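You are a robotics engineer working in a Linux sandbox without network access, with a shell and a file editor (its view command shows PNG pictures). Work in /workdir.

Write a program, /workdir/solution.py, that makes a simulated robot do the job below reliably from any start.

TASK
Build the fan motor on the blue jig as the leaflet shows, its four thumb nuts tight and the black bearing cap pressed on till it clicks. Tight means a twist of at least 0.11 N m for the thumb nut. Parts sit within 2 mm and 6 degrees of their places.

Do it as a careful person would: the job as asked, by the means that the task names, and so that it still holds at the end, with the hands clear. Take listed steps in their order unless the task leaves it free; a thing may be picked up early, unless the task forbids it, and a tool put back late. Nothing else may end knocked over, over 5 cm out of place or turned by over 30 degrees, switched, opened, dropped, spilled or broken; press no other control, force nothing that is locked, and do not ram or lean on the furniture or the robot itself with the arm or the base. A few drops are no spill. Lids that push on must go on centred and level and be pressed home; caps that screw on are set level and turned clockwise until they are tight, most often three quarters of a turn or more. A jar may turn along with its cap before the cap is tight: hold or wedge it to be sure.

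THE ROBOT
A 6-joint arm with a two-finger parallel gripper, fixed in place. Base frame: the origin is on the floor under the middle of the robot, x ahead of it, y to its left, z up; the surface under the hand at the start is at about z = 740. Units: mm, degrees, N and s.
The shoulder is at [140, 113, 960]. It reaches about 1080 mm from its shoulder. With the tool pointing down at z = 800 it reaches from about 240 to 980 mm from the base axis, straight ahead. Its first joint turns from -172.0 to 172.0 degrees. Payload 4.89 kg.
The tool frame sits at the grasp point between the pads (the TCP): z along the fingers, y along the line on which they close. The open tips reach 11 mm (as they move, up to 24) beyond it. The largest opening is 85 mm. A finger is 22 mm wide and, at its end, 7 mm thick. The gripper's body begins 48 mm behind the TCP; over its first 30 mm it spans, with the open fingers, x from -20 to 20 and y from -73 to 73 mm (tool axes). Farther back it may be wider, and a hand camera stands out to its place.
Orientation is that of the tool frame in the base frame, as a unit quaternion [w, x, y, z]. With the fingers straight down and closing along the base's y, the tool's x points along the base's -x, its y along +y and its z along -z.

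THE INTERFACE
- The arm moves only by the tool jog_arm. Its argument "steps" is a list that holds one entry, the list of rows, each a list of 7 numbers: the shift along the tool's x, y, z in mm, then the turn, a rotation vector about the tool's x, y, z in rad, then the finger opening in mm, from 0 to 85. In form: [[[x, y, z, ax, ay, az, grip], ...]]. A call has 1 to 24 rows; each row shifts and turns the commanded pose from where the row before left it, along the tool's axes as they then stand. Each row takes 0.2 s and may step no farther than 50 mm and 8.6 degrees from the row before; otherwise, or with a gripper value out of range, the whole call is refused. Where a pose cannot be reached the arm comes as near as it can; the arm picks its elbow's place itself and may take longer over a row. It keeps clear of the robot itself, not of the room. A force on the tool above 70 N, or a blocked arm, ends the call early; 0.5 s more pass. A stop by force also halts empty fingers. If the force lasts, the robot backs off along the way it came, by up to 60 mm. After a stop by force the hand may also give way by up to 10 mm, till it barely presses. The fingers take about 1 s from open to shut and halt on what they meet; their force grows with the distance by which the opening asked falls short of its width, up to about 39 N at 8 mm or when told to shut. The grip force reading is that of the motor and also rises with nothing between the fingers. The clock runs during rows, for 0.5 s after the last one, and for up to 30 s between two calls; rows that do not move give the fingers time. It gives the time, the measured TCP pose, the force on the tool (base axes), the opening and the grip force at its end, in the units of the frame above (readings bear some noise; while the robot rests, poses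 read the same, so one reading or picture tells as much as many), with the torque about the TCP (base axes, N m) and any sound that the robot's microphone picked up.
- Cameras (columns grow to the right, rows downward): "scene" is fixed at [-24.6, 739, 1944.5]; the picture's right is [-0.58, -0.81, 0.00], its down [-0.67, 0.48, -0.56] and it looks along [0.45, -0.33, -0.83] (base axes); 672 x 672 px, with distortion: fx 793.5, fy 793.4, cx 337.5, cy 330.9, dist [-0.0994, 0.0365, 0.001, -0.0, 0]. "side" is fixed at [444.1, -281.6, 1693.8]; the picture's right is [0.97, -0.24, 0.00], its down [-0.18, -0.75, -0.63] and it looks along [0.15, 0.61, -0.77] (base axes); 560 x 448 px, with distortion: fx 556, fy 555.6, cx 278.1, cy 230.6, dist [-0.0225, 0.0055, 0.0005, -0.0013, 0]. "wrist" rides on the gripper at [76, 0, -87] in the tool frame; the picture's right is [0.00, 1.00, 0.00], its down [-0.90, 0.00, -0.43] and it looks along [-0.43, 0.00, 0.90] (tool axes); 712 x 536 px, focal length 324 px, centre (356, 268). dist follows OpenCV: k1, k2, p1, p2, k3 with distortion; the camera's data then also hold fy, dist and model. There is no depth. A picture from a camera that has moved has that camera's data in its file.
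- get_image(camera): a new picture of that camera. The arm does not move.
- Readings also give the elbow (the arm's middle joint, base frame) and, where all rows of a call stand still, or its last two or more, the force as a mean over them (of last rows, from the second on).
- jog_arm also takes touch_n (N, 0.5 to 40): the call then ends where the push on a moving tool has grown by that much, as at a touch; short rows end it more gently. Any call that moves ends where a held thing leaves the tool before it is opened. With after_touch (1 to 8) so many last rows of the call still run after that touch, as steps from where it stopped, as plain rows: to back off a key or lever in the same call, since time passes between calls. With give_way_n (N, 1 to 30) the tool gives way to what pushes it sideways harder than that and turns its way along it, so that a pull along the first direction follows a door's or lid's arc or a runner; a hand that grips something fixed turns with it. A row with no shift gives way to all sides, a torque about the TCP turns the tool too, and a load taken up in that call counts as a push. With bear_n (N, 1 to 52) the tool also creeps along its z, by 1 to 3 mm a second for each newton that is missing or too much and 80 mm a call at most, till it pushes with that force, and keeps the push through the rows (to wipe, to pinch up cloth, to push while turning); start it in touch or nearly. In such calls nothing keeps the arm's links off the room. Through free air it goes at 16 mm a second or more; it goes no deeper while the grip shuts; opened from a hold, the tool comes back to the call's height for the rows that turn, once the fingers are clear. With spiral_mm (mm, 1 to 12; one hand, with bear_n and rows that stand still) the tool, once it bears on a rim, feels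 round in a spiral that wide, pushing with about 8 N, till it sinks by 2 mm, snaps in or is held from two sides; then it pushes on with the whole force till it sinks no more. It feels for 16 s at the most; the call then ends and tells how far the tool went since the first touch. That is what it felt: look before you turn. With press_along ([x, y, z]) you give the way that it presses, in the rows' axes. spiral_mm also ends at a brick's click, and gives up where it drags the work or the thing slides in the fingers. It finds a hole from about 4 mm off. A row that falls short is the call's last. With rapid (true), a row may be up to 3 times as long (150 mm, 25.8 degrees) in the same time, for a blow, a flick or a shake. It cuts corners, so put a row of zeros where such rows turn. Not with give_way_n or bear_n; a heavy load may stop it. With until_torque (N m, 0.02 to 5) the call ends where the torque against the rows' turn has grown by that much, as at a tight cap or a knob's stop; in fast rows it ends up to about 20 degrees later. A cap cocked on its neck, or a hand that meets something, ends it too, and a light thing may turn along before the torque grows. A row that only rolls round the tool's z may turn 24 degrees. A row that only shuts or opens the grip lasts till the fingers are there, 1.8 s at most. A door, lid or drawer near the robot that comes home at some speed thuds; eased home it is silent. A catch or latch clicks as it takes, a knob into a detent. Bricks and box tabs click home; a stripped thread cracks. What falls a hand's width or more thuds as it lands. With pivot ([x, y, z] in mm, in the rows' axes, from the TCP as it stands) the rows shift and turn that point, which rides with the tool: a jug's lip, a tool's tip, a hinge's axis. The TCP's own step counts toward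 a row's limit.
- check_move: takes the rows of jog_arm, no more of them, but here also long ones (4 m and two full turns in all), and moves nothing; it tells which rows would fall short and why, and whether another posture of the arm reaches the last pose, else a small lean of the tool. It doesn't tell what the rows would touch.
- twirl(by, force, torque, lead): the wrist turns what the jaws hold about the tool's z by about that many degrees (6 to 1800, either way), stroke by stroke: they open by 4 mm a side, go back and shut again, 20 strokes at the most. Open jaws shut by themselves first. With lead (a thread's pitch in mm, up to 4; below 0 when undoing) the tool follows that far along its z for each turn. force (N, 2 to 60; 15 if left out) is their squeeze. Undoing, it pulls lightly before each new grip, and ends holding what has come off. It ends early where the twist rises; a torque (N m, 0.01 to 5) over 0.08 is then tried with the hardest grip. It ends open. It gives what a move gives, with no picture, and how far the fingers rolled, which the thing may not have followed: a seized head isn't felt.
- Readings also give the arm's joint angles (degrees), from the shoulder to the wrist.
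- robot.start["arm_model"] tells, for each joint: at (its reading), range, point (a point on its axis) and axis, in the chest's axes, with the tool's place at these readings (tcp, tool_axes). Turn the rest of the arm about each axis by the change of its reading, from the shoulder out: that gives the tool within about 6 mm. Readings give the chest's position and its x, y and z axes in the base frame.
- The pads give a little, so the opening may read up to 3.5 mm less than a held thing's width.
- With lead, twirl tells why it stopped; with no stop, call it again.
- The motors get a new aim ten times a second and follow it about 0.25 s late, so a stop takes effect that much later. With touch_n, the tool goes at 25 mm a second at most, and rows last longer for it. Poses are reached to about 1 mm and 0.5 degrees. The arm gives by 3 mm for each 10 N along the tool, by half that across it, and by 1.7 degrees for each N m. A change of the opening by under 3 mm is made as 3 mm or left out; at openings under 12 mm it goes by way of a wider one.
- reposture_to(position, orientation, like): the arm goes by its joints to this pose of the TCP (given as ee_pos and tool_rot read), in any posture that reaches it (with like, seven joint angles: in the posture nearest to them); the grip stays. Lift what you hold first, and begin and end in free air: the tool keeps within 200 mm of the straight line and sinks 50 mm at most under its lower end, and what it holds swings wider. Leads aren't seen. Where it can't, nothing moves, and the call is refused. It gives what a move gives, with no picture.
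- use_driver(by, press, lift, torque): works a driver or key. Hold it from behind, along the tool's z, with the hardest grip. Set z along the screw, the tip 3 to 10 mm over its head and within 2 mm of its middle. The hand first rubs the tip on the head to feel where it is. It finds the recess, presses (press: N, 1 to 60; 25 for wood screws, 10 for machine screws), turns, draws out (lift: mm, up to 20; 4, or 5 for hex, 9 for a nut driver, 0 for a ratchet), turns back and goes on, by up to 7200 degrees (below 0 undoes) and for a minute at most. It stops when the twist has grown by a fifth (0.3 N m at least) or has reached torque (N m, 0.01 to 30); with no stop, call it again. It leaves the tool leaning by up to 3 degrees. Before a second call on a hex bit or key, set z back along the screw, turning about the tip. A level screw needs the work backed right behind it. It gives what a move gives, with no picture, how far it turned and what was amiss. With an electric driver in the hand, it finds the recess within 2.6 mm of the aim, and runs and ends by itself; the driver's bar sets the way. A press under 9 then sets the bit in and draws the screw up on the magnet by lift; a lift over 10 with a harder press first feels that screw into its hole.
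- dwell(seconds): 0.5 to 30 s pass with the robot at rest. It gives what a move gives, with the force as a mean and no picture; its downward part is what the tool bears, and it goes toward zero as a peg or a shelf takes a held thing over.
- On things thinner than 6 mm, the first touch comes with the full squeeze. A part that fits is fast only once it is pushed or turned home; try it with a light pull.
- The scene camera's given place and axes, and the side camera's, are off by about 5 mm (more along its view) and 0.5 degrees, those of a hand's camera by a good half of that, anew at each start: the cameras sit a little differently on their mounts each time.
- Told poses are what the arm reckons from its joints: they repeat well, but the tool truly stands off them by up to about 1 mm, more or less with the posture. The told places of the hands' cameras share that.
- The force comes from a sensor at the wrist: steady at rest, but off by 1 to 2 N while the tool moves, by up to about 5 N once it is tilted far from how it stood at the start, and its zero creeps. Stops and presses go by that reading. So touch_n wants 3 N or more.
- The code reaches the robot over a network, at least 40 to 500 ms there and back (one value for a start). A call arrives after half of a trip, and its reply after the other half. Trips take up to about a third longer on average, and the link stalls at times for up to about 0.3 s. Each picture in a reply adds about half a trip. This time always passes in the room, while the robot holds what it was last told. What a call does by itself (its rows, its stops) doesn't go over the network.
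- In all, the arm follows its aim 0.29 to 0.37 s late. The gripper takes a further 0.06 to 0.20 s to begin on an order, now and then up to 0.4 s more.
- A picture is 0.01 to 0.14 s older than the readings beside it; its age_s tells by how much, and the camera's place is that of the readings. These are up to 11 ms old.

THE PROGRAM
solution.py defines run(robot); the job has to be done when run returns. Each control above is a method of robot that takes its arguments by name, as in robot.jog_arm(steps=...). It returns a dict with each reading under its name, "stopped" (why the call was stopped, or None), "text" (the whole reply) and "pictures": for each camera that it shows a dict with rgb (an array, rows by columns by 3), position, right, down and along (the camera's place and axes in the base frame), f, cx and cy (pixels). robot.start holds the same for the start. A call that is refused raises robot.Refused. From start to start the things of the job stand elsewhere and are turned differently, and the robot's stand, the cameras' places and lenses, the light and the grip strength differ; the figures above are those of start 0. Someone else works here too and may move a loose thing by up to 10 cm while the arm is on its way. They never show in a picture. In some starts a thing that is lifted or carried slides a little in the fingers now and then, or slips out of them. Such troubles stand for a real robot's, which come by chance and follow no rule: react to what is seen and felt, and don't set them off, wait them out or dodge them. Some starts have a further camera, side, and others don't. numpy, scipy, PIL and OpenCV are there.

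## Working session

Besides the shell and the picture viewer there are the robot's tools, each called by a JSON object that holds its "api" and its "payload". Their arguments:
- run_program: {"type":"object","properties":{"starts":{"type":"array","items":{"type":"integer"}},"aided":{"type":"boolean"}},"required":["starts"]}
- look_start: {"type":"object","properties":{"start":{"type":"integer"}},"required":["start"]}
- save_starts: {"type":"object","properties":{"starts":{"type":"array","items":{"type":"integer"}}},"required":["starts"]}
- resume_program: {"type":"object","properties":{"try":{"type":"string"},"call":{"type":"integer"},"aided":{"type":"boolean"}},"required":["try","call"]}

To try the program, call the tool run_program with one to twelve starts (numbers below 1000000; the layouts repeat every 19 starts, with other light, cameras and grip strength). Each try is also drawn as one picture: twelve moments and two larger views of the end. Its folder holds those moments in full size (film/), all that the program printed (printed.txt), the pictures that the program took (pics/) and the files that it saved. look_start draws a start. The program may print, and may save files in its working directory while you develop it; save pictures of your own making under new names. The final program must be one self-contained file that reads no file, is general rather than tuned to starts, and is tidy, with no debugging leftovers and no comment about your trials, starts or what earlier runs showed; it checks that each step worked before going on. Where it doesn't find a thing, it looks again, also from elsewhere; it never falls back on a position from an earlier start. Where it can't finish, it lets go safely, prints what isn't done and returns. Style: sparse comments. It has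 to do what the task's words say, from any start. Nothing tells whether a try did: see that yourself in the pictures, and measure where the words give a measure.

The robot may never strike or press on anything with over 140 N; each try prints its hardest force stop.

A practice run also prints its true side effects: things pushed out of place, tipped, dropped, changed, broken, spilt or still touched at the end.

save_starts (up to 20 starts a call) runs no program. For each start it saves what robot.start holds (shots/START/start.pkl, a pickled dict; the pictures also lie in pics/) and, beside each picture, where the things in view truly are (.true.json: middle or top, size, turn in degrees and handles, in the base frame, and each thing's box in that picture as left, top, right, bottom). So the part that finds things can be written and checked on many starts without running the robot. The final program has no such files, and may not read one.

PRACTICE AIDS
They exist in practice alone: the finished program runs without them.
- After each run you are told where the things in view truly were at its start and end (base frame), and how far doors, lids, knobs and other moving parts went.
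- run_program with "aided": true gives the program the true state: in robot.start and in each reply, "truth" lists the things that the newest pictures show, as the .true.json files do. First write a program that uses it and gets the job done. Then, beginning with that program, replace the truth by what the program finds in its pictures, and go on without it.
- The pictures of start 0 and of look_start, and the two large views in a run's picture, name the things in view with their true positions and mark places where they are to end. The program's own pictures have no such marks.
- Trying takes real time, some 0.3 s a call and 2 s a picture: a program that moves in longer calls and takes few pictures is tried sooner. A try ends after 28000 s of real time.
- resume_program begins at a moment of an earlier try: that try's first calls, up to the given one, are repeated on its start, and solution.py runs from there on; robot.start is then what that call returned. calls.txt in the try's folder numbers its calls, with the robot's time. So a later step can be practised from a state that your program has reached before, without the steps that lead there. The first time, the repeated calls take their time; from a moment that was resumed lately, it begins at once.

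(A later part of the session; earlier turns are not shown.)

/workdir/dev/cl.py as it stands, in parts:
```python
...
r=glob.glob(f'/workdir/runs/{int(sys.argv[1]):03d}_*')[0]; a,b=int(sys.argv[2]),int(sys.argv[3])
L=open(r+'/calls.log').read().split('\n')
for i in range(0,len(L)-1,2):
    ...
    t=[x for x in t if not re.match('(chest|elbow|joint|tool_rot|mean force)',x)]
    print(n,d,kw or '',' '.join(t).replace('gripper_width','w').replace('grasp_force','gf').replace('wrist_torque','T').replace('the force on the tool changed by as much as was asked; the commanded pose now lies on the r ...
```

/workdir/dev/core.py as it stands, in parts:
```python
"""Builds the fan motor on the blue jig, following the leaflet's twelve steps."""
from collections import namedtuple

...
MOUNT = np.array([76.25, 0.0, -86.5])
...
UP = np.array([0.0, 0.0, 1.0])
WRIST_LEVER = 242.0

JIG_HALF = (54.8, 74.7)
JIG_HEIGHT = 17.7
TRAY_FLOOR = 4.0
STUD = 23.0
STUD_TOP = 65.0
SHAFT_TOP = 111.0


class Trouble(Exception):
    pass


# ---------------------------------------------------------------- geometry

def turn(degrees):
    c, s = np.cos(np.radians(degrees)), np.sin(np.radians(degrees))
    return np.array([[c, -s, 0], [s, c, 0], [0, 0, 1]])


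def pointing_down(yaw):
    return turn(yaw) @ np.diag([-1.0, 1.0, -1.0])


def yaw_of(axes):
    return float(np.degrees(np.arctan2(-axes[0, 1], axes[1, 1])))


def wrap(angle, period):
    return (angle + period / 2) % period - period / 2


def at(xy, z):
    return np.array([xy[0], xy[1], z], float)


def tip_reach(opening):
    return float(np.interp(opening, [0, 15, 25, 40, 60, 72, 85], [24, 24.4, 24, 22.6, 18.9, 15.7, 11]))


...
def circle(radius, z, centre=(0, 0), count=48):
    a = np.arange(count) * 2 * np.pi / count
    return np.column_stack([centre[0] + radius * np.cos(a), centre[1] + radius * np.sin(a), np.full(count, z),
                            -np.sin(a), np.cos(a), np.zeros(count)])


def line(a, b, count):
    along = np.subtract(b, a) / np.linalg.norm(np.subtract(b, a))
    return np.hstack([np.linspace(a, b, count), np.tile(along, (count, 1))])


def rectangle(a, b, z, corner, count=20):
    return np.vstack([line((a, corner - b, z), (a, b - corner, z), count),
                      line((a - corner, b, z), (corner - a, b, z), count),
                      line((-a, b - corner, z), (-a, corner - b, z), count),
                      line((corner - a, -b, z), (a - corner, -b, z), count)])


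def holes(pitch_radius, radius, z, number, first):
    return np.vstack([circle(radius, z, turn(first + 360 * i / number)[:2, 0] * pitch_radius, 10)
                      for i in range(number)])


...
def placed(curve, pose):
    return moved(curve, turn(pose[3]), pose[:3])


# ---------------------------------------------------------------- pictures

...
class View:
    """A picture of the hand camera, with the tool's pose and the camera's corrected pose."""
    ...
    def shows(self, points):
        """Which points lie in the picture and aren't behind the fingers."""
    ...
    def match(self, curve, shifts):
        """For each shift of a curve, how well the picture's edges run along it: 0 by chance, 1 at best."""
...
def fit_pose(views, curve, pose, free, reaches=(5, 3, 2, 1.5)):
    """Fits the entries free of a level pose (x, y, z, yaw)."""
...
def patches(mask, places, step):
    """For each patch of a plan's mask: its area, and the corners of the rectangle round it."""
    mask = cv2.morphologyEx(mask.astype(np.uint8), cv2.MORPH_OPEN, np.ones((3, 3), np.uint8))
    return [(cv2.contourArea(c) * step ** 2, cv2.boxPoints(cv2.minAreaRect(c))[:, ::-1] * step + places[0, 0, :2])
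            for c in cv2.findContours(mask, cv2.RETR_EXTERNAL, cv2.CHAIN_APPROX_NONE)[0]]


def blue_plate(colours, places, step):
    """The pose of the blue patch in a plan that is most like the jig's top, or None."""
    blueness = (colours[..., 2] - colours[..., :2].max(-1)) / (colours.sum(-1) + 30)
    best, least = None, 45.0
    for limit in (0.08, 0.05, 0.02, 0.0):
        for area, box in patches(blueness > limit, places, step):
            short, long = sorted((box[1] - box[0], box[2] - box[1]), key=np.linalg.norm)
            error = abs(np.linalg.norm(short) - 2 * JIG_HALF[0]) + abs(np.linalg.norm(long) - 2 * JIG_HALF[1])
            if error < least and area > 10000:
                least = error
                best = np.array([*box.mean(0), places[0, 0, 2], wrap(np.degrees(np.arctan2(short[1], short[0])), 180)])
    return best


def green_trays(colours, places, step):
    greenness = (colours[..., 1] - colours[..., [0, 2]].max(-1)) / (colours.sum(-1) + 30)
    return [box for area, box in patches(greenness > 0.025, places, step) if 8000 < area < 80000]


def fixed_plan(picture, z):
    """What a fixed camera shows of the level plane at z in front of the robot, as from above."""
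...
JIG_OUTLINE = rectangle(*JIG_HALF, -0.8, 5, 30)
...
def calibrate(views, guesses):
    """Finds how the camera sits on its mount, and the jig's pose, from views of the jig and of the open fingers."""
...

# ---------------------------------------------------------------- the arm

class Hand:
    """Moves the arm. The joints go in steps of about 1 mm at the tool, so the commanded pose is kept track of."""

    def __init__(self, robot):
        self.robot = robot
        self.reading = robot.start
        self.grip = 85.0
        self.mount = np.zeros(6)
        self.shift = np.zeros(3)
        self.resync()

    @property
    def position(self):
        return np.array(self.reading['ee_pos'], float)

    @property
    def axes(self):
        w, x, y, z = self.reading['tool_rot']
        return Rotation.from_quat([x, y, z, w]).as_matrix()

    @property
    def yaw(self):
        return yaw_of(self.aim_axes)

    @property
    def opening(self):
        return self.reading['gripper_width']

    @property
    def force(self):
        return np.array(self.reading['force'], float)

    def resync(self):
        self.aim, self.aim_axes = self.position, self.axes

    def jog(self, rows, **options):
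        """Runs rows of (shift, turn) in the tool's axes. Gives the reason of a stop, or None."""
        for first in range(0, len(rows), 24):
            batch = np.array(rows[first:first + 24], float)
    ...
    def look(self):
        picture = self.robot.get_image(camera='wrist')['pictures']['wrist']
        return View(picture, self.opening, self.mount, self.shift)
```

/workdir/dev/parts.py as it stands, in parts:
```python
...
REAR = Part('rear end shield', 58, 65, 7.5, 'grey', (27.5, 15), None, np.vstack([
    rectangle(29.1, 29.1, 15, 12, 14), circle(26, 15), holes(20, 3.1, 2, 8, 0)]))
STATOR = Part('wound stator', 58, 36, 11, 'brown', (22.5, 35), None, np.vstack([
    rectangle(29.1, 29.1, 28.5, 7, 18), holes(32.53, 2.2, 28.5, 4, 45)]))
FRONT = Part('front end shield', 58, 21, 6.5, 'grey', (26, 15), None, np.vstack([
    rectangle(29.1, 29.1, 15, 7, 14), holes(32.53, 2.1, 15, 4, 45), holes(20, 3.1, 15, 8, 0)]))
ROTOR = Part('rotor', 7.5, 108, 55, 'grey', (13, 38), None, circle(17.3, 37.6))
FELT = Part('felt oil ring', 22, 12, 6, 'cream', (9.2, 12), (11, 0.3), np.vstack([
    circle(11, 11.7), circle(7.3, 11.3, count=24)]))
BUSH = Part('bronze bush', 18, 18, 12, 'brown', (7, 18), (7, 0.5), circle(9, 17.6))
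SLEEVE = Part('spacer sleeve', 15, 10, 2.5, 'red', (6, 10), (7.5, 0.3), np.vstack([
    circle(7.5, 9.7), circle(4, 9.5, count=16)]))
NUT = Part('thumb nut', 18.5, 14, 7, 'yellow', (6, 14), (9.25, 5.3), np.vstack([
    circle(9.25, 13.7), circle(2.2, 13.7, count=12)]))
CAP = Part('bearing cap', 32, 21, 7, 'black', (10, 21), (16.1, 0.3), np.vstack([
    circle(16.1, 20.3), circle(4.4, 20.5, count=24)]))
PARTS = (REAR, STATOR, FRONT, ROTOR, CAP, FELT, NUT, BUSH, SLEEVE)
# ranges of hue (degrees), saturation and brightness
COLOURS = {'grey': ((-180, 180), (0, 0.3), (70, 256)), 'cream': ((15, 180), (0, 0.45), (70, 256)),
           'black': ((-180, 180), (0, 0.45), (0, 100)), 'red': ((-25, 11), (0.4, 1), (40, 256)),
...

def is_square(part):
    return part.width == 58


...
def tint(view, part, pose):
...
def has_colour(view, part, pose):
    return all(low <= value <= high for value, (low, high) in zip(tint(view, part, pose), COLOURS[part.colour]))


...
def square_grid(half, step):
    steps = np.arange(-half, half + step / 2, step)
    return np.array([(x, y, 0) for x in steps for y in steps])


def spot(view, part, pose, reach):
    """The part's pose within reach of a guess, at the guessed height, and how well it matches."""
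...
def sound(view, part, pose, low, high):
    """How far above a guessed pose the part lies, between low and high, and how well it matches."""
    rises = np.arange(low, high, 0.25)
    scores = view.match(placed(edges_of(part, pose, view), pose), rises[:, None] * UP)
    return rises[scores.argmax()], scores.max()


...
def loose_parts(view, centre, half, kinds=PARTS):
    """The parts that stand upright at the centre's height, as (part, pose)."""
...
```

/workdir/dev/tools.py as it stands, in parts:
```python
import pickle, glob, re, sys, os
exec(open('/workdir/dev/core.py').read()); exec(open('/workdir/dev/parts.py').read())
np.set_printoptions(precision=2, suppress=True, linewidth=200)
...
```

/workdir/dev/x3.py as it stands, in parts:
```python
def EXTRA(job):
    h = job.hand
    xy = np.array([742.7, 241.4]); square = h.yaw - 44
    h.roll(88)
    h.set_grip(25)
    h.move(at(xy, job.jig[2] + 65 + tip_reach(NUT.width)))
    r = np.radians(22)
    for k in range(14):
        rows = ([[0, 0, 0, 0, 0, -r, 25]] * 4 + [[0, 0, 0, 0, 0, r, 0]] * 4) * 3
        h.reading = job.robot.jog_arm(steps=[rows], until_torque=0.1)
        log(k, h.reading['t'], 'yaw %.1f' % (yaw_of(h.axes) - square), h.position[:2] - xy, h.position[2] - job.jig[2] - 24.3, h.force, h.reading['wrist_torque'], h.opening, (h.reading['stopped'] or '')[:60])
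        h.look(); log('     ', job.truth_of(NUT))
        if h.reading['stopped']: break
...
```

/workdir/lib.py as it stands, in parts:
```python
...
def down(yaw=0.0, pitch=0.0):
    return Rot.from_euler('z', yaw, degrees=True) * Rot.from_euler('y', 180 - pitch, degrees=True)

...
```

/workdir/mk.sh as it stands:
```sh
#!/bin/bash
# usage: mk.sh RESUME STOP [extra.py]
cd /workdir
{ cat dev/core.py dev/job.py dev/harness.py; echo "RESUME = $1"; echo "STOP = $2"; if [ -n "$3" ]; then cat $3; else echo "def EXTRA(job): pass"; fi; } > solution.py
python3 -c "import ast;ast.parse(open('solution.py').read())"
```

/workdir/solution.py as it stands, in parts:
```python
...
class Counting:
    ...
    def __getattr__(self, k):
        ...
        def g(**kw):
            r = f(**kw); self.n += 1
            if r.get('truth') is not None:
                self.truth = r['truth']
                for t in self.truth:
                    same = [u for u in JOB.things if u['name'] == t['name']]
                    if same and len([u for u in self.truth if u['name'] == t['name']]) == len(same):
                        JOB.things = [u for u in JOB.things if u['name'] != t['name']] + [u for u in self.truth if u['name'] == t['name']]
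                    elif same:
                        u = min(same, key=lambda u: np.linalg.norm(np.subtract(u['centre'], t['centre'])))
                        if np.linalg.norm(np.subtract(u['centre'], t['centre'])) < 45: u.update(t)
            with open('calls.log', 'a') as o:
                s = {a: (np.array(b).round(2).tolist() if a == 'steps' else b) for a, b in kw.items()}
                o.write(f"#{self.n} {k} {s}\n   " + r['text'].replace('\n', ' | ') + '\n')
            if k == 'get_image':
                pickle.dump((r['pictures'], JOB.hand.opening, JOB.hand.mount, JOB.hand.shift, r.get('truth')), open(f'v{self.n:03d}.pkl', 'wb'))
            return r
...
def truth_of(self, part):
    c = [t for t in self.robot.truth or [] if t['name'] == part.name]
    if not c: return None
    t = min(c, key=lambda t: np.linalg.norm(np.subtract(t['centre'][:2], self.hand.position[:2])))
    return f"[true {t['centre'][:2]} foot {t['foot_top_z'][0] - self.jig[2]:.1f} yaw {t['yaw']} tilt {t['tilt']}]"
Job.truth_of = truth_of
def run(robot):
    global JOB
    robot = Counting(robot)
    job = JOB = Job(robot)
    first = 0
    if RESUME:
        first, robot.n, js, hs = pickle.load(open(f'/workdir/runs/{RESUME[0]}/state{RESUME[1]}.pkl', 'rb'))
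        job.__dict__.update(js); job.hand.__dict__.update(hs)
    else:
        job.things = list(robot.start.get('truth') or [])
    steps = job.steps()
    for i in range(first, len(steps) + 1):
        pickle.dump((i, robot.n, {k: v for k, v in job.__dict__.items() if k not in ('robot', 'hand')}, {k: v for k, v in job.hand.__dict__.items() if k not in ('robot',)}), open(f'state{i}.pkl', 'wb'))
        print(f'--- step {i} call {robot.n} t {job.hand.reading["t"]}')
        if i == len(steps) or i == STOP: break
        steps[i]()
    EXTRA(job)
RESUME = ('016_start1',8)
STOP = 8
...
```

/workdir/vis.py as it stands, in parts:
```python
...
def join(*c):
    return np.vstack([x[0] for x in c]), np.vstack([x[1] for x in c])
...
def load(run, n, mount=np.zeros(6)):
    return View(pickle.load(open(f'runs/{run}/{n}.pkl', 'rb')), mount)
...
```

```bash
cd /workdir && python3 - <<'E'
s=open('dev/core.py').read()
a=s.index("def blue_plate"); b=s.index("def green_trays")
s=s[:a]+'''def blue_plates(colours, places, step):
    """The poses of the blue patches in a plan that have the size of the jig's top, the likeliest first."""
    blueness = (colours[..., 2] - colours[..., :2].max(-1)) / (colours.sum(-1) + 30)
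    plates = []
    for doubt, limit in enumerate((0.08, 0.05, 0.02, 0.0)):
        for area, box in patches(blueness > limit, places, step):
            short, long = sorted((box[1] - box[0], box[2] - box[1]), key=np.linalg.norm)
            error = abs(np.linalg.norm(short) - 2 * JIG_HALF[0]) + abs(np.linalg.norm(long) - 2 * JIG_HALF[1])
            yaw = wrap(np.degrees(np.arctan2(short[1], short[0])), 180)
            if error < 45 and area > 10000:
                plates.append((error + 3 * doubt, np.array([*box.mean(0), places[0, 0, 2], yaw])))
    return [pose for _, pose in sorted(plates, key=lambda plate: plate[0])]


'''+s[b:]
a=s.index("# ---------------------------------------------------------------- the arm")
s=s[:a]+'''# ---------------------------------------------------------------- the arm

class Hand:
    """Moves the arm. The joints go in steps of about 1 mm at the tool, so the commanded pose is kept track of."""

    def __init__(self, robot):
        self.robot = robot
        self.reading = robot.start
        self.grip = 85.0
        self.mount = np.zeros(6)
        self.shift = np.zeros(3)
        self.heard = ''
        self.resync()

    @property
    def position(self):
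        return np.array(self.reading['ee_pos'], float)

    @property
    def axes(self):
        w, x, y, z = self.reading['tool_rot']
        return Rotation.from_quat([x, y, z, w]).as_matrix()

    @property
    def yaw(self):
        return yaw_of(self.aim_axes)

    @property
    def opening(self):
        return self.reading['gripper_width']

    @property
    def force(self):
        return np.array(self.reading['force'], float)

    def resync(self):
        self.aim, self.aim_axes = self.position, self.axes

    def jog(self, rows, **options):
        """Runs rows of shift, turn and, if given, opening. Gives the reason of a stop, or ''."""
        for first in range(0, len(rows), 24):
            batch = np.array([[*row, self.grip][:7] for row in rows[first:first + 24]], float)
            self.reading = self.robot.jog_arm(steps=[batch.tolist()], **options)
            self.grip = batch[-1, 6]
            self.heard += ' '.join(re.findall('heard: (.*)', self.reading['text']))
            stop = self.reading['stopped'] or ''
            start = self.aim
            for row in batch:
                self.aim = self.aim + self.aim_axes @ row[:3]
                self.aim_axes = self.aim_axes @ Rotation.from_rotvec(row[3:6]).as_matrix()
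            if stop:
                way = self.aim - start
                self.aim = start + way * ((self.position - start) @ way) / max(way @ way, 1.0)
            error = self.position - self.aim
            twist = Rotation.from_matrix(self.aim_axes.T @ self.axes).as_rotvec()
            drifted = np.linalg.norm(error) > (12 if self.force[2] > 3 else 5) or np.linalg.norm(twist) > 0.03
            if drifted or 'the measured one' in stop or 'out of reach' in self.reading['text'] or 'bear_n' in options:
                self.resync()
            elif not options and np.linalg.norm(self.force[:2]) < 2.5 and self.force[2] < 2:
                trust = min(0.4, np.abs(batch[:, :3]).sum() / 400)
                self.aim = self.aim + trust * error
                self.aim_axes = self.aim_axes @ Rotation.from_rotvec(0.5 * trust * twist).as_matrix()
            if stop:
                return stop
        return ''

    def rows_to(self, *targets, yaw=None, stride=45.0):
        """Rows through the targets in straight lines, upright; the turn to yaw is made on the widest leg."""
        axes, heading = self.aim_axes, self.yaw
        legs = np.diff([self.aim, *targets], axis=0)
        widest = np.argmax(np.linalg.norm(legs[:, :2], axis=1))
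        rows = []
        for i, leg in enumerate(legs):
            swing = yaw - heading if yaw is not None and i == widest else 0.0
            count = int(max(1, np.ceil(np.linalg.norm(leg) / stride), np.ceil(abs(swing) / 8)))
            for _ in range(count):
                heading += swing / count
                twist = Rotation.from_matrix(axes.T @ pointing_down(heading)).as_rotvec()
                twist *= min(1, 0.148 / (np.linalg.norm(twist) + 1e-9))
                rows.append([*(axes.T @ leg / count), *twist])
                axes = axes @ Rotation.from_rotvec(twist).as_matrix()
        return rows

    def move(self, *targets, yaw=None, stride=45.0, **options):
        return self.jog(self.rows_to(*targets, yaw=yaw, stride=stride), **options)

    def trim(self, target):
        """Takes out what the first joint's steps leave sideways, by a slight swing at the wrist."""
        arm = turn(self.reading['joint angles'][0])
        miss = (target - self.position) @ arm[:, 1]
        if 0.5 < abs(miss) < 1.5:
            self.jog([[*(self.aim_axes.T @ arm[:, 1] * miss), *(self.aim_axes.T @ arm[:, 0] * miss / WRIST_LEVER)]])

    def set_grip(self, opening):
        return self.jog([[0, 0, 0, 0, 0, 0, np.clip(opening, 0, 85)]])

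    def look(self):
        picture = self.robot.get_image(camera='wrist')['pictures']['wrist']
        return View(picture, self.opening, self.mount, self.shift)


def rolling(degrees, opening):
    """Rows that turn the tool clockwise as seen from above."""
    count = int(max(1, np.ceil(abs(degrees) / 23.9)))
    return [[0, 0, 0, 0, 0, np.radians(degrees / count), opening]] * count
'''
s=s.replace("from collections import namedtuple","import re\nfrom collections import namedtuple")
s=s.replace('''class Trouble(Exception):
    pass
''','''class Trouble(Exception):
    """The job can't go on."""


class Lost(Exception):
    """The part has left the fingers."""
''')
open('dev/core.py','w').write(s)
s=open('dev/parts.py').read()
a=s.index("COLOURS = "); b=s.index("def is_square")
s=s[:a]+'''COLOURS = {'grey': ((-180, 180), (0, 0.33), (60, 256)), 'cream': ((-180, 180), (0, 0.45), (60, 256)),
           'black': ((-180, 180), (0, 0.5), (0, 110)), 'red': ((-25, 13), (0.35, 1), (35, 256)),
           'brown': ((10, 32), (0.4, 1), (35, 256)), 'yellow': ((32, 80), (0.25, 1), (45, 256))}


'''+s[b:]
s+='''

def clearance(part, pose, yaw, margin, obstacles):
    """The room between the hand, opened round a part by margin a side, and the tops of the obstacles."""
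    x, y, z = ((obstacles - at(pose, pose[2] + part.hold)) @ turn(yaw)).T
    gap = part.width / 2 + margin
    room = np.inf
    for middle, half_x, half_y, bottom in ((0, 11, gap + 7, -3), (0, 11, gap + 13, 8), (0, 15, gap + 35, 36),
                                           (0, 22, 75, 62), (-76, 35, 30, 85)):
        distance = np.maximum(np.abs(x - middle) - half_x, np.abs(y) - half_y)
        room = min(room, distance[z > bottom].min(initial=np.inf))
    return room


def best_grasp(part, pose, obstacles):
    """The yaw and the opening with which the hand has most room."""
    yaws = wrap(pose[3], 90) + np.array([0, -90, 90]) if is_square(part) else np.arange(-90, 91, 7.5)
    grasps = [(min(clearance(part, pose, yaw, margin, obstacles), margin - 1, 6) - abs(yaw) / 200, yaw, margin)
              for yaw in yaws for margin in (7, 5, 3.5, 2.5) if abs(yaw) <= 100]
    _, yaw, margin = max(grasps)
    return yaw, part.width + 2 * margin


def bulk(part, pose):
    """Points along the top of a part."""
    if part is ROTOR:
        return placed(np.vstack([part.outline, circle(4, part.height)]), pose)[:, :3]
    return placed(np.vstack([part.outline, holes(32.53, 2, part.height, 4, 45)] if part is REAR else [part.outline]),
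                  pose)[:, :3]


# seat: the level of the part's foot above the jig; entry: the level at which it first meets something;
# base: the part whose edges tell where the motor stands, and its level; place: its offset from the motor's axis
Step = namedtuple('Step', 'part seat entry base place', defaults=[(0, 0)])
STEPS = (Step(REAR, 0, 7, None), Step(FELT, 3, 10, (REAR, 0)), Step(BUSH, 3, 16, (REAR, 0)),
         Step(STATOR, 13, 58, (REAR, 0)), Step(ROTOR, 3, 34, (STATOR, 13)), Step(SLEEVE, 41, SHAFT_TOP, (STATOR, 13)),
         Step(FRONT, 42, SHAFT_TOP, (STATOR, 13)),
         *(Step(NUT, 57, STUD_TOP, (FRONT, 42), (x * STUD, y * STUD)) for x, y in ((1, -1), (-1, 1), (1, 1), (-1, -1))),
         Step(FELT, 57, SHAFT_TOP, (FRONT, 42)), Step(BUSH, 57, SHAFT_TOP, (FRONT, 42)),
         Step(CAP, 57, SHAFT_TOP, (FRONT, 42)))
'''
open('dev/parts.py','w').write(s)
E
cat > dev/job.py <<'E'


# ---------------------------------------------------------------- the job

class Job:
    def __init__(self, robot):
        self.robot = robot
        self.hand = Hand(robot)
        self.travel = self.hand.position[2]
        self.jig = self.motor = None
        self.done = 0
        self.sights = []
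        self.trays = []
        self.loose = []
        self.fixtures = []
        self.held = None
        self.offset, self.held_yaw = np.zeros(3), 0.0

    # ---- getting about

    @property
    def table(self):
        return self.jig[2] - JIG_HEIGHT

    @property
    def motor_top(self):
        fitted = [step.part for step in STEPS[:self.done]]
        return SHAFT_TOP if any(part is ROTOR for part in fitted) else STUD_TOP if fitted else 7.0

    def go(self, target, yaw, high=0.0, stride=45.0):
        """Up, across above everything, and down."""
        hand = self.hand
        for _ in range(5):
            level = max(self.travel, high, target[2])
            path = [target]
            if np.linalg.norm(target[:2] - hand.aim[:2]) > 3:
                path[:0] = [at(hand.aim, level)] * int(hand.position[2] < level - 3)
                path[-1:-1] = [at(target, level)] * int(target[2] < level - 3)
            stop = hand.move(*path, yaw=yaw, stride=stride)
            if not stop and np.linalg.norm(hand.position - target) < 5:
                return
            log('  go stop', stop[:70], hand.position - target)
            if self.held:
                self.check_hold()
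        raise Trouble('the arm could not get to where it had to go')

    def look_at(self, place, z, slant, yaw=0.0):
        """A picture from above, with the camera standing off the place by slant."""
        self.go(at(place[:2] + turn(yaw)[:2, 0] * (MOUNT[0] - slant), z), yaw)
        return self.hand.look()

    # ---- the jig

    def find_jig(self):
        level = NOMINAL_TABLE + JIG_HEIGHT
        for place in self.likely_jig_places(level):
            view = self.look_at(place, level + 190, 45)
            for guess in blue_plates(*view.plan(at(place, level), 250, 1.5), 1.5)[:1]:
                if self.calibrate_on(guess):
                    return
        raise Trouble('the jig was not found')

    def likely_jig_places(self, level):
        for fresh in (False, True):
            for camera in ('scene', 'side'):
                if camera in self.robot.start['pictures']:
                    source = self.robot.get_image(camera=camera) if fresh else self.robot.start
                    plan = fixed_plan(source['pictures'][camera], level)
                    self.sights += [box.mean(0) for box in green_trays(*plan) if within_reach(box.mean(0))]
                    yield from [pose[:2] for pose in blue_plates(*plan) if within_reach(pose)][:1]
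        yield from (np.array([650.0, y]) for y in (0, 250, 500, -250))

    def calibrate_on(self, guess):
        hand = self.hand
        views, guesses, shifts = [], [], []
        for yaw, height, eye in ((0, 190, (-45, 0)), (-100, 80, (20, 45)), (0, 70, (-40, 55)), (0, 70, (-40, -55)),
                                 (100, 80, (20, -45))):
            place = guess[:2] + turn(guess[3])[:2, :2] @ eye + turn(yaw)[:2, 0] * MOUNT[0]
            hand.jog(hand.rows_to(at(place, guess[2] + height), yaw=yaw) + [[0] * 6] * 3)
            views.append(hand.look())
            guess = (blue_plates(*views[-1].plan(guess, 150, 1.0), 1.0) + [guess])[0]
            guesses.append(guess)
            shifts.append(views[-1].tool + hand.shift - hand.position)
        mount, jig, share = calibrate(views, guesses)
        log('jig', jig, 'mount', mount[:3], np.degrees(mount[3:]), 'share', share, 'shift', np.mean(shifts, 0))
        if share < 0.6 or abs(jig[2] - guess[2]) > 20:
            return False
        hand.mount, hand.shift = mount, np.mean(shifts, 0)
        self.jig = jig - [*hand.shift, 0]
        self.motor = self.jig.copy()
        self.travel = self.jig[2] + 145
        return True

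    # ---- finding and taking a part

    def floor_at(self, place):
        on_tray = any(cv2.pointPolygonTest(np.float32(box), tuple(map(float, place[:2])), False) > 0
                      for box in self.trays)
        return self.table + TRAY_FLOOR * on_tray

    def take_stock(self, view):
        """Notes the trays and the loose parts that a view shows."""
        centre = at(view.eye[:2] + [55, 0], self.table + TRAY_FLOOR)
        for box in green_trays(*view.plan(centre + 6 * UP, 200, 2.0), 2.0):
            if cv2.contourArea(np.float32(box)) > 46000:
                self.trays = [old for old in self.trays if np.linalg.norm(old.mean(0) - box.mean(0)) > 150] + [box]
        kept = [(part, pose) for part, pose in self.loose
                if np.abs(pose[:2] - centre[:2]).max() > 170 or not view.shows(placed(part.outline, pose)[:, :3]).all()]
        seen = [(part, pose) for part, pose in loose_parts(view, centre, 190)
                if np.linalg.norm(pose[:2] - self.motor[:2]) > 50]
        self.loose = seen + [(part, pose) for part, pose in kept
                             if all(np.linalg.norm(pose[:2] - other[:2]) > 12 for _, other in seen)]
        log('  stock', [(part.name.split()[-1][:4], *pose[:2].round().astype(int).tolist()) for part, pose in seen])

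    def search_places(self):
        around = [self.jig[:2] + [x, y] for y in (0, -200, 200, -400, 400) for x in (-20, -170)]
        places = []
        for place in [box.mean(0) for box in self.trays] + self.sights + around:
            if within_reach(place) and all(np.linalg.norm(place - other) > 70 for other in places):
                places.append(place)
        return places

    def locate(self, part):
        """Finds a loose part of this kind and measures it from straight above."""
        for place in [None] + self.search_places():
            if place is not None:
                self.hand.grip = 85
                self.take_stock(self.look_at(place, self.travel + 35, 55))
            for _ in range(3):
                known = [pose for kind, pose in self.loose if kind is part]
                if not known:
                    break
                guess = min(known, key=lambda pose: np.linalg.norm(pose[:2] - self.motor[:2]))
                view = self.look_at(guess, self.travel + (20 if part is ROTOR else 0), 15)
                pose, score = spot(view, part, np.array([*guess[:2], self.floor_at(guess), guess[3]]), 5)
                log(part.name, 'above', pose, score, self.truth_of(part, pose))
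                self.loose = [item for item in self.loose if item[1] is not guess]
                if score > 0.42 and has_colour(view, part, pose):
                    return pose
                self.take_stock(view)
        raise Trouble(f'no {part.name} was found')

    def obstacles(self):
        rims = [line(at(box[i], self.table + 12), at(box[i - 1], self.table + 12), 80)[:, :3]
                for box in self.trays for i in range(4)]
        jig = placed(JIG_OUTLINE, self.jig)[:, :3]
        motor = placed(rectangle(35, 35, min(self.motor_top, 78), 0), self.motor)[:, :3]
        return np.vstack([jig, motor, *rims, *self.fixtures, *(bulk(*item) for item in self.loose)])

    def pick(self, part, pose, yaw, opening):
        """Grips the part at a pose. Tells whether it is held."""
        hand = self.hand
        hand.grip = opening
        self.go(at(pose, pose[2] + tip_reach(opening) + (part.hold + 12 if part is ROTOR else part.height + 6)), yaw)
        stop = hand.move(at(pose, pose[2] + part.hold + tip_reach(part.width)), yaw=yaw, touch_n=6)
        seen, score = spot(hand.look(), part, pose, 3)
        log('  down', yaw, opening, seen - pose, score, stop[:40])
        if stop or score < 0.25:
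            return False
        hand.set_grip(FELT_GRIP if part is FELT else 0)
        view = hand.look()
        seen, score = spot(view, part, np.array([*view.tool[:2], pose[2], yaw]), 2)
        log('  gripped', hand.opening, hand.reading['grasp_force'], view.tool_axes.T @ (seen[:3] - view.tool), score)
        if not self.grips(part) or score < 0.25:
            hand.set_grip(opening)
            return False
        self.held = part
        self.offset = view.tool_axes.T @ (seen[:3] - view.tool)
        self.held_yaw = wrap(seen[3] - yaw_of(view.tool_axes), 90) if is_square(part) else 0.0
        if part is ROTOR:
            self.fixtures.append(placed(circle(17, 18), pose)[:, :3])
        return True

    def grips(self, part):
        return -3.5 < self.hand.opening - part.width < 2.5

    def check_hold(self):
        """Looks whether the part is still held, and how far it has slid in the fingers."""
        part, view = self.held, self.hand.look()
        pose = np.array([*(view.tool + view.tool_axes @ self.offset), yaw_of(view.tool_axes) + self.held_yaw])
        rise, score = sound(view, part, pose, -min(part.height, 50), 4)
        log('  in hand', rise, score, self.hand.opening, self.hand.reading['grasp_force'], self.truth_of(part))
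        if not self.grips(part) or (part is FELT and not (score > 0.2 and has_colour(view, part, pose + [0, 0, rise, 0]))):
            raise Lost()
        if abs(rise) > 0.8 and score > 0.25:
            self.offset[2] -= rise
        return view

    # ---- fitting a part

    def place_of(self, step):
        return self.motor[:2] + turn(self.motor[3])[:2, :2] @ step.place

    def over(self, xy, level, yaw):
        """Where the tool stands when the held part's foot is at a level above the jig."""
        return at(xy, self.jig[2] + level) - pointing_down(yaw) @ self.offset

    def survey(self, step):
        """With the part in the hand, looks straight down on the motor."""
        for _ in range(3):
            z = max(self.travel, self.jig[2] + self.motor_top + 16 + self.offset[2])
            self.go(at(self.motor[:2] + turn(self.motor[3])[:2, 0] * 72, z), self.motor[3])
            view = self.check_hold()
            if step.base:
                base, level = step.base
                pose, score = spot(view, base, np.array([*self.motor[:2], self.jig[2] + level, self.motor[3]]), 3)
            else:
                pose, score = fit_pose([view], JIG_OUTLINE, self.jig, [0, 1, 3], (3, 2))
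            log('  motor', pose - self.jig, score)
            if score > 0.35:
                self.motor[[0, 1, 3]] = pose[[0, 1, 3]]
                return view
            for jig in blue_plates(*view.plan(self.jig, 200, 1.0), 1.0)[:1]:
                self.jig = fit_pose([view], JIG_OUTLINE, jig, [0, 1, 3], (8, 5, 3, 2))[0]
                self.motor = self.jig.copy()
        raise Trouble('the motor was not seen on the jig')

    def shaft_tip(self, view):
        shifts = square_grid(2, 0.25)
        tip = placed(np.vstack([circle(3.75, SHAFT_TOP - 1.3), circle(2.5, SHAFT_TOP, count=16)]), self.motor)
        scores = view.match(tip, shifts) - 0.06 * np.linalg.norm(shifts, axis=1)
        log('  shaft', shifts[scores.argmax()], scores.max())
        return self.motor[:2] + shifts[scores.argmax(), :2]

    def lower(self, step, level, yaw, first):
        """Lowers the part from above first to a level at its place. Tells whether it got there."""
        hand = self.hand
        start, goal = self.over(first, step.entry + 7, yaw), self.over(self.place_of(step), level, yaw)
        self.go(start, yaw, self.jig[2] + self.motor_top + 12 + self.offset[2], 30)
        hand.trim(start)
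        for _ in range(3):
            stop = hand.move(goal - 2.5 * UP, yaw=yaw, touch_n=5)
            log('  lowered', hand.position - goal, hand.force, stop[:50])
            if not self.grips(step.part):
                raise Lost()
            if 'left the tool' not in stop:
                break
        short = hand.position[2] - goal[2]
        if 1.5 < short < STUD_TOP + 4 - level and step.part is not FELT:
            hand.jog([[0] * 6] * 3, bear_n=6, spiral_mm=2)
            log('  spiral', hand.position - goal, hand.force, (hand.reading['stopped'] or '')[:60])
            short = hand.position[2] - goal[2]
        return short < (3 if step.part is CAP else 1.5)

    def put(self, step):
        """Sets the held part in its place and fastens it."""
        hand, part = self.hand, step.part
        for attempt in range(5):
            view = self.survey(step)
            yaw = self.motor[3] - self.held_yaw
            first = self.shaft_tip(view) if step.entry == SHAFT_TOP else self.place_of(step)
            first = first + turn(130 * attempt)[:2, 0] * 0.7 * (attempt > 1)
            hand.heard = ''
            if part is NUT:
                square = self.motor[3] + 45 * np.sign(np.prod(step.place))
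                if self.lower(step, NUT_START, square + STROKE / 2, first):
                    return self.tighten(step, square)
            elif self.lower(step, step.seat, yaw, first):
                return self.press_cap() if part is CAP else True
        raise Trouble(f'the {part.name} would not go into its place')

    def tighten(self, step, square):
        """Runs the nut down in strokes that keep the finger links clear of the shaft, then tightens it by feel."""
        hand = self.hand
        grip_place = at(self.place_of(step), self.jig[2] + 65 + tip_reach(NUT.width))
        hand.jog(rolling(STROKE, 0))
        self.held = None
        for _ in range(20):
            hand.set_grip(25)
            hand.jog(hand.rows_to(grip_place))
            for _ in range(14):
                back = rolling(hand.yaw - square - STROKE / 2, 25)
                stop = hand.jog(back + rolling(STROKE, 0) + (rolling(-STROKE, 25) + rolling(STROKE, 0)) * 2,
                                until_torque=0.1)
                log('   strokes', hand.position - grip_place, hand.yaw - square, hand.opening, stop[:50])
                if stop or not self.grips(NUT):
                    break
            if not self.grips(NUT):
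                return False
            if 'torque' in stop and self.twist_tight(square):
                return True
        return False

    def twist_tight(self, square):
        hand = self.hand
        for _ in range(30):
            if hand.yaw < square - STROKE / 2 + 5:
                hand.set_grip(25)
                hand.jog(rolling(hand.yaw - square - STROKE / 2, 25) + [[0] * 7])
            twist = hand.reading['wrist_torque'][2]
            hand.jog(rolling(np.clip((TIGHT + 0.03 - twist) * 100, 4, 12), 0))
            log('   twist', hand.yaw - square, hand.reading['wrist_torque'][2], hand.opening, hand.heard)
            if hand.reading['wrist_torque'][2] >= TIGHT:
                return True
        return False

    def press_cap(self):
        hand = self.hand
        for force in (18, 30):
            hand.move(hand.aim - 12 * UP, stride=2, touch_n=force)
            log('   pressed', hand.position[2] - self.over(self.motor, 57, 0)[2], hand.force, hand.heard)
            if re.search('snap|click', hand.heard):
                return True
        return False

    def let_go(self, part):
        hand = self.hand
        self.held = None
        hand.set_grip(max(part.width + 6, hand.opening))
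        hand.move(at(hand.aim, max(self.travel, hand.aim[2])), stride=30)

    def is_seated(self, step):
        self.hand.grip = 85
        view = self.look_at(self.place_of(step), self.travel, 125, self.motor[3])
        goal = np.array([*self.place_of(step), self.jig[2] + step.seat, self.motor[3]])
        pose, score = spot(view, step.part, goal, 2)
        log('  seated', pose - goal, score, np.array(tint(view, step.part, pose)), self.truth_of(step.part, goal))
        return score > 0.3 and np.linalg.norm(pose[:2] - goal[:2]) < 3 and has_colour(view, step.part, pose)

    def install(self, step):
        part = step.part
        for _ in range(6):
            pose = self.locate(part)
            if not self.pick(part, pose, *best_grasp(part, pose, self.obstacles())):
                self.take_stock(self.look_at(pose, self.travel + 35, 55))
                continue
            try:
                fastened = self.put(step)
            except Lost:
                log('  LOST', self.hand.position, self.hand.heard)
                fastened = part is not NUT and part is not CAP
            self.let_go(part)
            if self.is_seated(step) and fastened:
                return
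            raise Trouble('DEV STOP')
        raise Trouble(f'the {part.name} could not be fitted')
E
python3 - <<'E'
s=open('/workdir/dev/core.py').read()
s=s.replace("""JIG_HALF = (54.8, 74.7)
""","""SHOULDER = np.array([140.0, 113.0])
NOMINAL_TABLE = 740.0

JIG_HALF = (54.8, 74.7)
""").replace("WRIST_LEVER = 242.0\n\nSHOULDER","WRIST_LEVER = 242.0\nSHOULDER").replace("""SHAFT_TOP = 111.0
""","""SHAFT_TOP = 111.0
NUT_START = 61.2
FELT_GRIP = 19.0
STROKE = 95.0
TIGHT = 0.19
""")
s=s.replace('''def tip_reach(opening):''','''def within_reach(place):
    return place[0] > 300 and np.linalg.norm(place[:2] - SHOULDER) < 900


def tip_reach(opening):''')
open('/workdir/dev/core.py','w').write(s)
E
cat > dev/harness.py <<'E'


import pickle, os, traceback
np.set_printoptions(precision=2, suppress=True, linewidth=250)
LOG = open('log.txt', 'w')
def log(*a):
    print(*[round(float(x), 2) if isinstance(x, (float, np.floating)) else x for x in a], file=LOG, flush=True)

class Counting:
    def __init__(self, robot, n=0):
        self._r = robot; self.n = n; self.start = robot.start; self.Refused = robot.Refused; self.truth = robot.start.get('truth'); self.pics = 0
    def __getattr__(self, k):
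        f = getattr(self._r, k)
        def g(**kw):
            r = f(**kw); self.n += 1
            if r.get('truth') is not None: self.truth = r['truth']
            with open('calls.log', 'a') as o:
                s = {a: (np.array(b).round(2).tolist() if a == 'steps' else b) for a, b in kw.items()}
                o.write(f"#{self.n} {k} {s}\n   " + r['text'].replace('\n', ' | ') + '\n')
            if 'heard' in r['text']: log('  HEARD', self.n, re.findall('heard: (.*)', r['text']))
            if k == 'get_image':
                pickle.dump((r['pictures'], JOB.hand.opening, JOB.hand.mount, JOB.hand.shift, r.get('truth')), open(f'v{self.n:03d}.pkl', 'wb'))
                LOG.write(f'<{self.n}>')
            return r
        return g

def truth_of(self, part, near=None):
    c = [t for t in self.robot.truth or [] if t['name'] == part.name]
    if not c: return ''
    near = self.hand.position if near is None else near
    t = min(c, key=lambda t: np.linalg.norm(np.subtract(t['centre'], near[:3])))
    return f"[true {t['centre'][:2]} foot {t['foot_top_z'][0] - self.jig[2]:.1f} yaw {t['yaw']} tilt {t['tilt']}]"
Job.truth_of = truth_of

class Pick(pickle.Pickler):
    def persistent_id(self, o): return o.name if isinstance(o, Part) else None
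class Unpick(pickle.Unpickler):
    def persistent_load(self, n): return [p for p in PARTS if p.name == n][0]

def run(robot):
    global JOB
    robot = Counting(robot)
    job = JOB = Job(robot)
    def save(i):
        with open(f'state{i}.pkl', 'wb') as f:
            Pick(f).dump((robot.n, {k: v for k, v in job.__dict__.items() if k not in ('robot', 'hand')}, {k: v for k, v in job.hand.__dict__.items() if k != 'robot'}))
        log(f'--- step {i} call {robot.n} t {job.hand.reading["t"]}')
    try:
        if RESUME:
            robot.n, js, hs = Unpick(open(f'/workdir/runs/{RESUME[0]}/state{RESUME[1]}.pkl', 'rb')).load()
            job.__dict__.update(js); job.hand.__dict__.update(hs)
        else:
            job.find_jig()
        while True:
            save(job.done)
            if job.done in (len(STEPS), STOP): break
            job.install(STEPS[job.done]); job.done += 1
        EXTRA(job)
        print('OK', job.done)
    except Exception as e:
        log(traceback.format_exc()); print('FAIL', job.done, repr(e))
        job.hand.look()
        for c in robot.start['pictures'] if not RESUME else ['scene']: robot.get_image(camera=c)
E
sed -i 's/cat dev\/core.py dev\/job.py/cat dev\/core.py dev\/parts.py dev\/job.py/' mk.sh; ./mk.sh None 8
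```

```text
(no output)
```

{"api": "run_program", "payload": {"starts": [5,10,11,12], "aided": true}}

```text
start 5: the program ran to its end; ended at 37 s after 23 calls; force stops 0; side effects: none; picture: runs/019_start5/film.png
truly, at the start (base frame, mm): motor jig middle [820.0, 315.0, 752.0], turned -90.0 degrees; rear end shield middle [730.0, 513.0, 776.0], turned -86.0 degrees; wound stator middle [837.0, 519.0, 762.0], turned -86.0 degrees; rotor middle [856.0, 70.0, 798.0], turned -90.0 degrees; spacer sleeve middle [856.0, 132.0, 749.0], turned -90.0 degrees; front end shield middle [831.0, 615.0, 754.0], turned -86.0 degrees; felt oil ring middle [700.0, 631.0, 750.0], turned -86.0 degrees; bronze bush middle [790.0, 132.0, 753.0], turned -90.0 degrees; felt oil ring middle [747.0, 586.0, 750.0], turned -86.0 degrees; bronze bush middle [790.0, 70.0, 753.0], turned -90.0 degrees; bearing cap middle [856.0, 8.0, 754.0], turned -90.0 degrees; thumb nut middle [724.0, 132.0, 751.0], turned -90.0 degrees; thumb nut middle [724.0, 70.0, 751.0], turned -90.0 degrees; thumb nut middle [724.0, 8.0, 751.0], turned -90.0 degrees; thumb nut middle [790.0, 8.0, 751.0], turned -90.0 degrees
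truly, at the end (base frame, mm): motor jig middle [820.0, 315.0, 752.0], turned -90.0 degrees; rear end shield middle [730.0, 513.0, 776.0], turned -86.0 degrees; wound stator middle [837.0, 519.0, 762.0], turned -86.0 degrees; rotor middle [856.0, 70.0, 798.0], turned -90.0 degrees; spacer sleeve middle [856.0, 132.0, 749.0], turned -90.0 degrees; front end shield middle [831.0, 615.0, 754.0], turned -86.0 degrees; felt oil ring middle [700.0, 631.0, 750.0], turned -86.0 degrees; bronze bush middle [790.0, 132.0, 753.0], turned -90.0 degrees; felt oil ring middle [747.0, 586.0, 750.0], turned -86.0 degrees; bronze bush middle [790.0, 70.0, 753.0], turned -90.0 degrees; bearing cap middle [856.0, 8.0, 754.0], turned -90.0 degrees; thumb nut middle [724.0, 132.0, 751.0], turned -90.0 degrees; thumb nut middle [724.0, 70.0, 751.0], turned -90.0 degrees; thumb nut middle [724.0, 8.0, 751.0], turned -90.0 degrees; thumb nut middle [790.0, 8.0, 751.0], turned -90.0 degrees; motor casting tray middle [780.0, 564.0, 746.0], turned -86.0 degrees
FAIL 0 Trouble('the arm could not get to where it had to go')

start 10: the program ran to its end; ended at 97 s after 68 calls; force stops 0; side effects: none; picture: runs/019_start10/film.png
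truly, at the start (base frame, mm): motor jig middle [670.0, 315.0, 752.0], turned -90.0 degrees; rear end shield middle [591.0, 514.0, 776.0], turned -84.0 degrees; wound stator middle [699.0, 526.0, 762.0], turned -84.0 degrees; rotor middle [706.0, 70.0, 798.0], turned -90.0 degrees; spacer sleeve middle [706.0, 132.0, 749.0], turned -90.0 degrees; front end shield middle [689.0, 621.0, 754.0], turned -84.0 degrees; felt oil ring middle [557.0, 631.0, 750.0], turned -84.0 degrees; bronze bush middle [640.0, 132.0, 753.0], turned -90.0 degrees; felt oil ring middle [606.0, 588.0, 750.0], turned -84.0 degrees; bronze bush middle [640.0, 70.0, 753.0], turned -90.0 degrees; bearing cap middle [706.0, 8.0, 754.0], turned -90.0 degrees; thumb nut middle [574.0, 132.0, 751.0], turned -90.0 degrees; thumb nut middle [574.0, 70.0, 751.0], turned -90.0 degrees; thumb nut middle [574.0, 8.0, 751.0], turned -90.0 degrees; thumb nut middle [640.0, 8.0, 751.0], turned -90.0 degrees; rotor tray middle [640.0, 70.0, 751.0], turned -90.0 degrees
truly, at the end (base frame, mm): motor jig middle [670.0, 315.0, 752.0], turned -90.0 degrees; rear end shield middle [670.0, 315.0, 790.0], turned -90.0 degrees; wound stator middle [699.0, 526.0, 762.0], turned -84.0 degrees; rotor middle [706.0, 70.0, 798.0], turned -90.0 degrees; spacer sleeve middle [706.0, 132.0, 749.0], turned -90.0 degrees; front end shield middle [689.0, 621.0, 754.0], turned -84.0 degrees; felt oil ring middle [557.0, 631.0, 750.0], turned -84.0 degrees; bronze bush middle [669.0, 314.0, 770.0], turned -90.0 degrees; felt oil ring middle [669.0, 315.0, 767.0], turned -81.0 degrees; bronze bush middle [640.0, 70.0, 753.0], turned -90.0 degrees; bearing cap middle [706.0, 8.0, 754.0], turned -90.0 degrees; thumb nut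 middle [574.0, 132.0, 751.0], turned -90.0 degrees; thumb nut middle [574.0, 70.0, 751.0], turned -90.0 degrees; thumb nut middle [574.0, 8.0, 751.0], turned -90.0 degrees; thumb nut middle [640.0, 8.0, 751.0], turned -90.0 degrees; rotor tray middle [640.0, 70.0, 751.0], turned -90.0 degrees
FAIL 2 Trouble('DEV STOP')

start 11: the program ran to its end; ended at 91 s after 67 calls; force stops 0; side effects: none; picture: runs/019_start11/film.png
truly, at the start (base frame, mm): motor jig middle [670.0, 215.0, 752.0], turned -90.0 degrees; rear end shield middle [568.0, 433.0, 776.0], turned -90.0 degrees; wound stator middle [676.0, 433.0, 762.0], turned -90.0 degrees; rotor middle [706.0, -30.0, 798.0], turned -90.0 degrees; spacer sleeve middle [706.0, 32.0, 749.0], turned -90.0 degrees; front end shield middle [676.0, 529.0, 754.0], turned -90.0 degrees; felt oil ring middle [546.0, 553.0, 750.0], turned -90.0 degrees; bronze bush middle [640.0, 32.0, 753.0], turned -90.0 degrees; felt oil ring middle [590.0, 505.0, 750.0], turned -90.0 degrees; bronze bush middle [640.0, -30.0, 753.0], turned -90.0 degrees; bearing cap middle [706.0, -92.0, 754.0], turned -90.0 degrees; thumb nut middle [574.0, 32.0, 751.0], turned -90.0 degrees; thumb nut middle [574.0, -30.0, 751.0], turned -90.0 degrees; thumb nut middle [574.0, -92.0, 751.0], turned -90.0 degrees; thumb nut middle [640.0, -92.0, 751.0], turned -90.0 degrees
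truly, at the end (base frame, mm): motor jig middle [670.0, 215.0, 752.0], turned -90.0 degrees; rear end shield middle [670.0, 215.0, 790.0], turned -90.0 degrees; wound stator middle [676.0, 433.0, 762.0], turned -90.0 degrees; rotor middle [706.0, -30.0, 798.0], turned -90.0 degrees; spacer sleeve middle [706.0, 32.0, 749.0], turned -90.0 degrees; front end shield middle [676.0, 529.0, 754.0], turned -90.0 degrees; felt oil ring middle [546.0, 553.0, 750.0], turned -90.0 degrees; bronze bush middle [669.0, 215.0, 770.0], turned -90.0 degrees; felt oil ring middle [670.0, 214.0, 767.0], turned -90.0 degrees; bronze bush middle [640.0, -30.0, 753.0], turned -90.0 degrees; bearing cap middle [706.0, -92.0, 754.0], turned -90.0 degrees; thumb nut middle [574.0, 32.0, 751.0], turned -90.0 degrees; thumb nut middle [574.0, -30.0, 751.0], turned -90.0 degrees; thumb nut middle [574.0, -92.0, 751.0], turned -90.0 degrees; thumb nut middle [640.0, -92.0, 751.0], turned -90.0 degrees; rotor tray middle [640.0, -30.0, 751.0], turned -90.0 degrees
FAIL 2 Trouble('DEV STOP')

start 12: the program ran to its end; ended at 120 s after 66 calls; force stops 0; side effects: none; picture: runs/019_start12/film.png
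truly, at the start (base frame, mm): motor jig middle [670.0, 265.0, 752.0], turned -90.0 degrees; rear end shield middle [569.0, 481.0, 776.0], turned -92.0 degrees; wound stator middle [677.0, 478.0, 762.0], turned -92.0 degrees; rotor middle [706.0, 20.0, 798.0], turned -90.0 degrees; spacer sleeve middle [706.0, 82.0, 749.0], turned -90.0 degrees; front end shield middle [680.0, 574.0, 754.0], turned -92.0 degrees; felt oil ring middle [551.0, 601.0, 750.0], turned -92.0 degrees; bronze bush middle [640.0, 82.0, 753.0], turned -90.0 degrees; felt oil ring middle [593.0, 552.0, 750.0], turned -92.0 degrees; bronze bush middle [640.0, 20.0, 753.0], turned -90.0 degrees; bearing cap middle [706.0, -42.0, 754.0], turned -90.0 degrees; thumb nut middle [574.0, 82.0, 751.0], turned -90.0 degrees; thumb nut middle [574.0, 20.0, 751.0], turned -90.0 degrees; thumb nut middle [574.0, -42.0, 751.0], turned -90.0 degrees; thumb nut middle [640.0, -42.0, 751.0], turned -90.0 degrees; rotor tray middle [640.0, 20.0, 751.0], turned -90.0 degrees
truly, at the end (base frame, mm): motor jig middle [670.0, 265.0, 752.0], turned -90.0 degrees; rear end shield middle [670.0, 265.0, 790.0], turned -90.0 degrees; wound stator middle [677.0, 478.0, 762.0], turned -92.0 degrees; rotor middle [706.0, 20.0, 798.0], turned -90.0 degrees; spacer sleeve middle [706.0, 82.0, 749.0], turned -90.0 degrees; front end shield middle [680.0, 574.0, 754.0], turned -92.0 degrees; felt oil ring middle [551.0, 601.0, 750.0], turned -92.0 degrees; bronze bush middle [670.0, 264.0, 770.0], turned -90.0 degrees; felt oil ring middle [670.0, 264.0, 767.0], turned -92.0 degrees; bronze bush middle [640.0, 20.0, 753.0], turned -90.0 degrees; bearing cap middle [706.0, -42.0, 754.0], turned -90.0 degrees; thumb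 nut middle [574.0, 82.0, 751.0], turned -90.0 degrees; thumb nut middle [574.0, 20.0, 751.0], turned -90.0 degrees; thumb nut middle [574.0, -42.0, 751.0], turned -90.0 degrees; thumb nut middle [640.0, -42.0, 751.0], turned -90.0 degrees; rotor tray middle [640.0, 20.0, 751.0], turned -90.0 degrees
FAIL 2 Trouble('DEV STOP')
```

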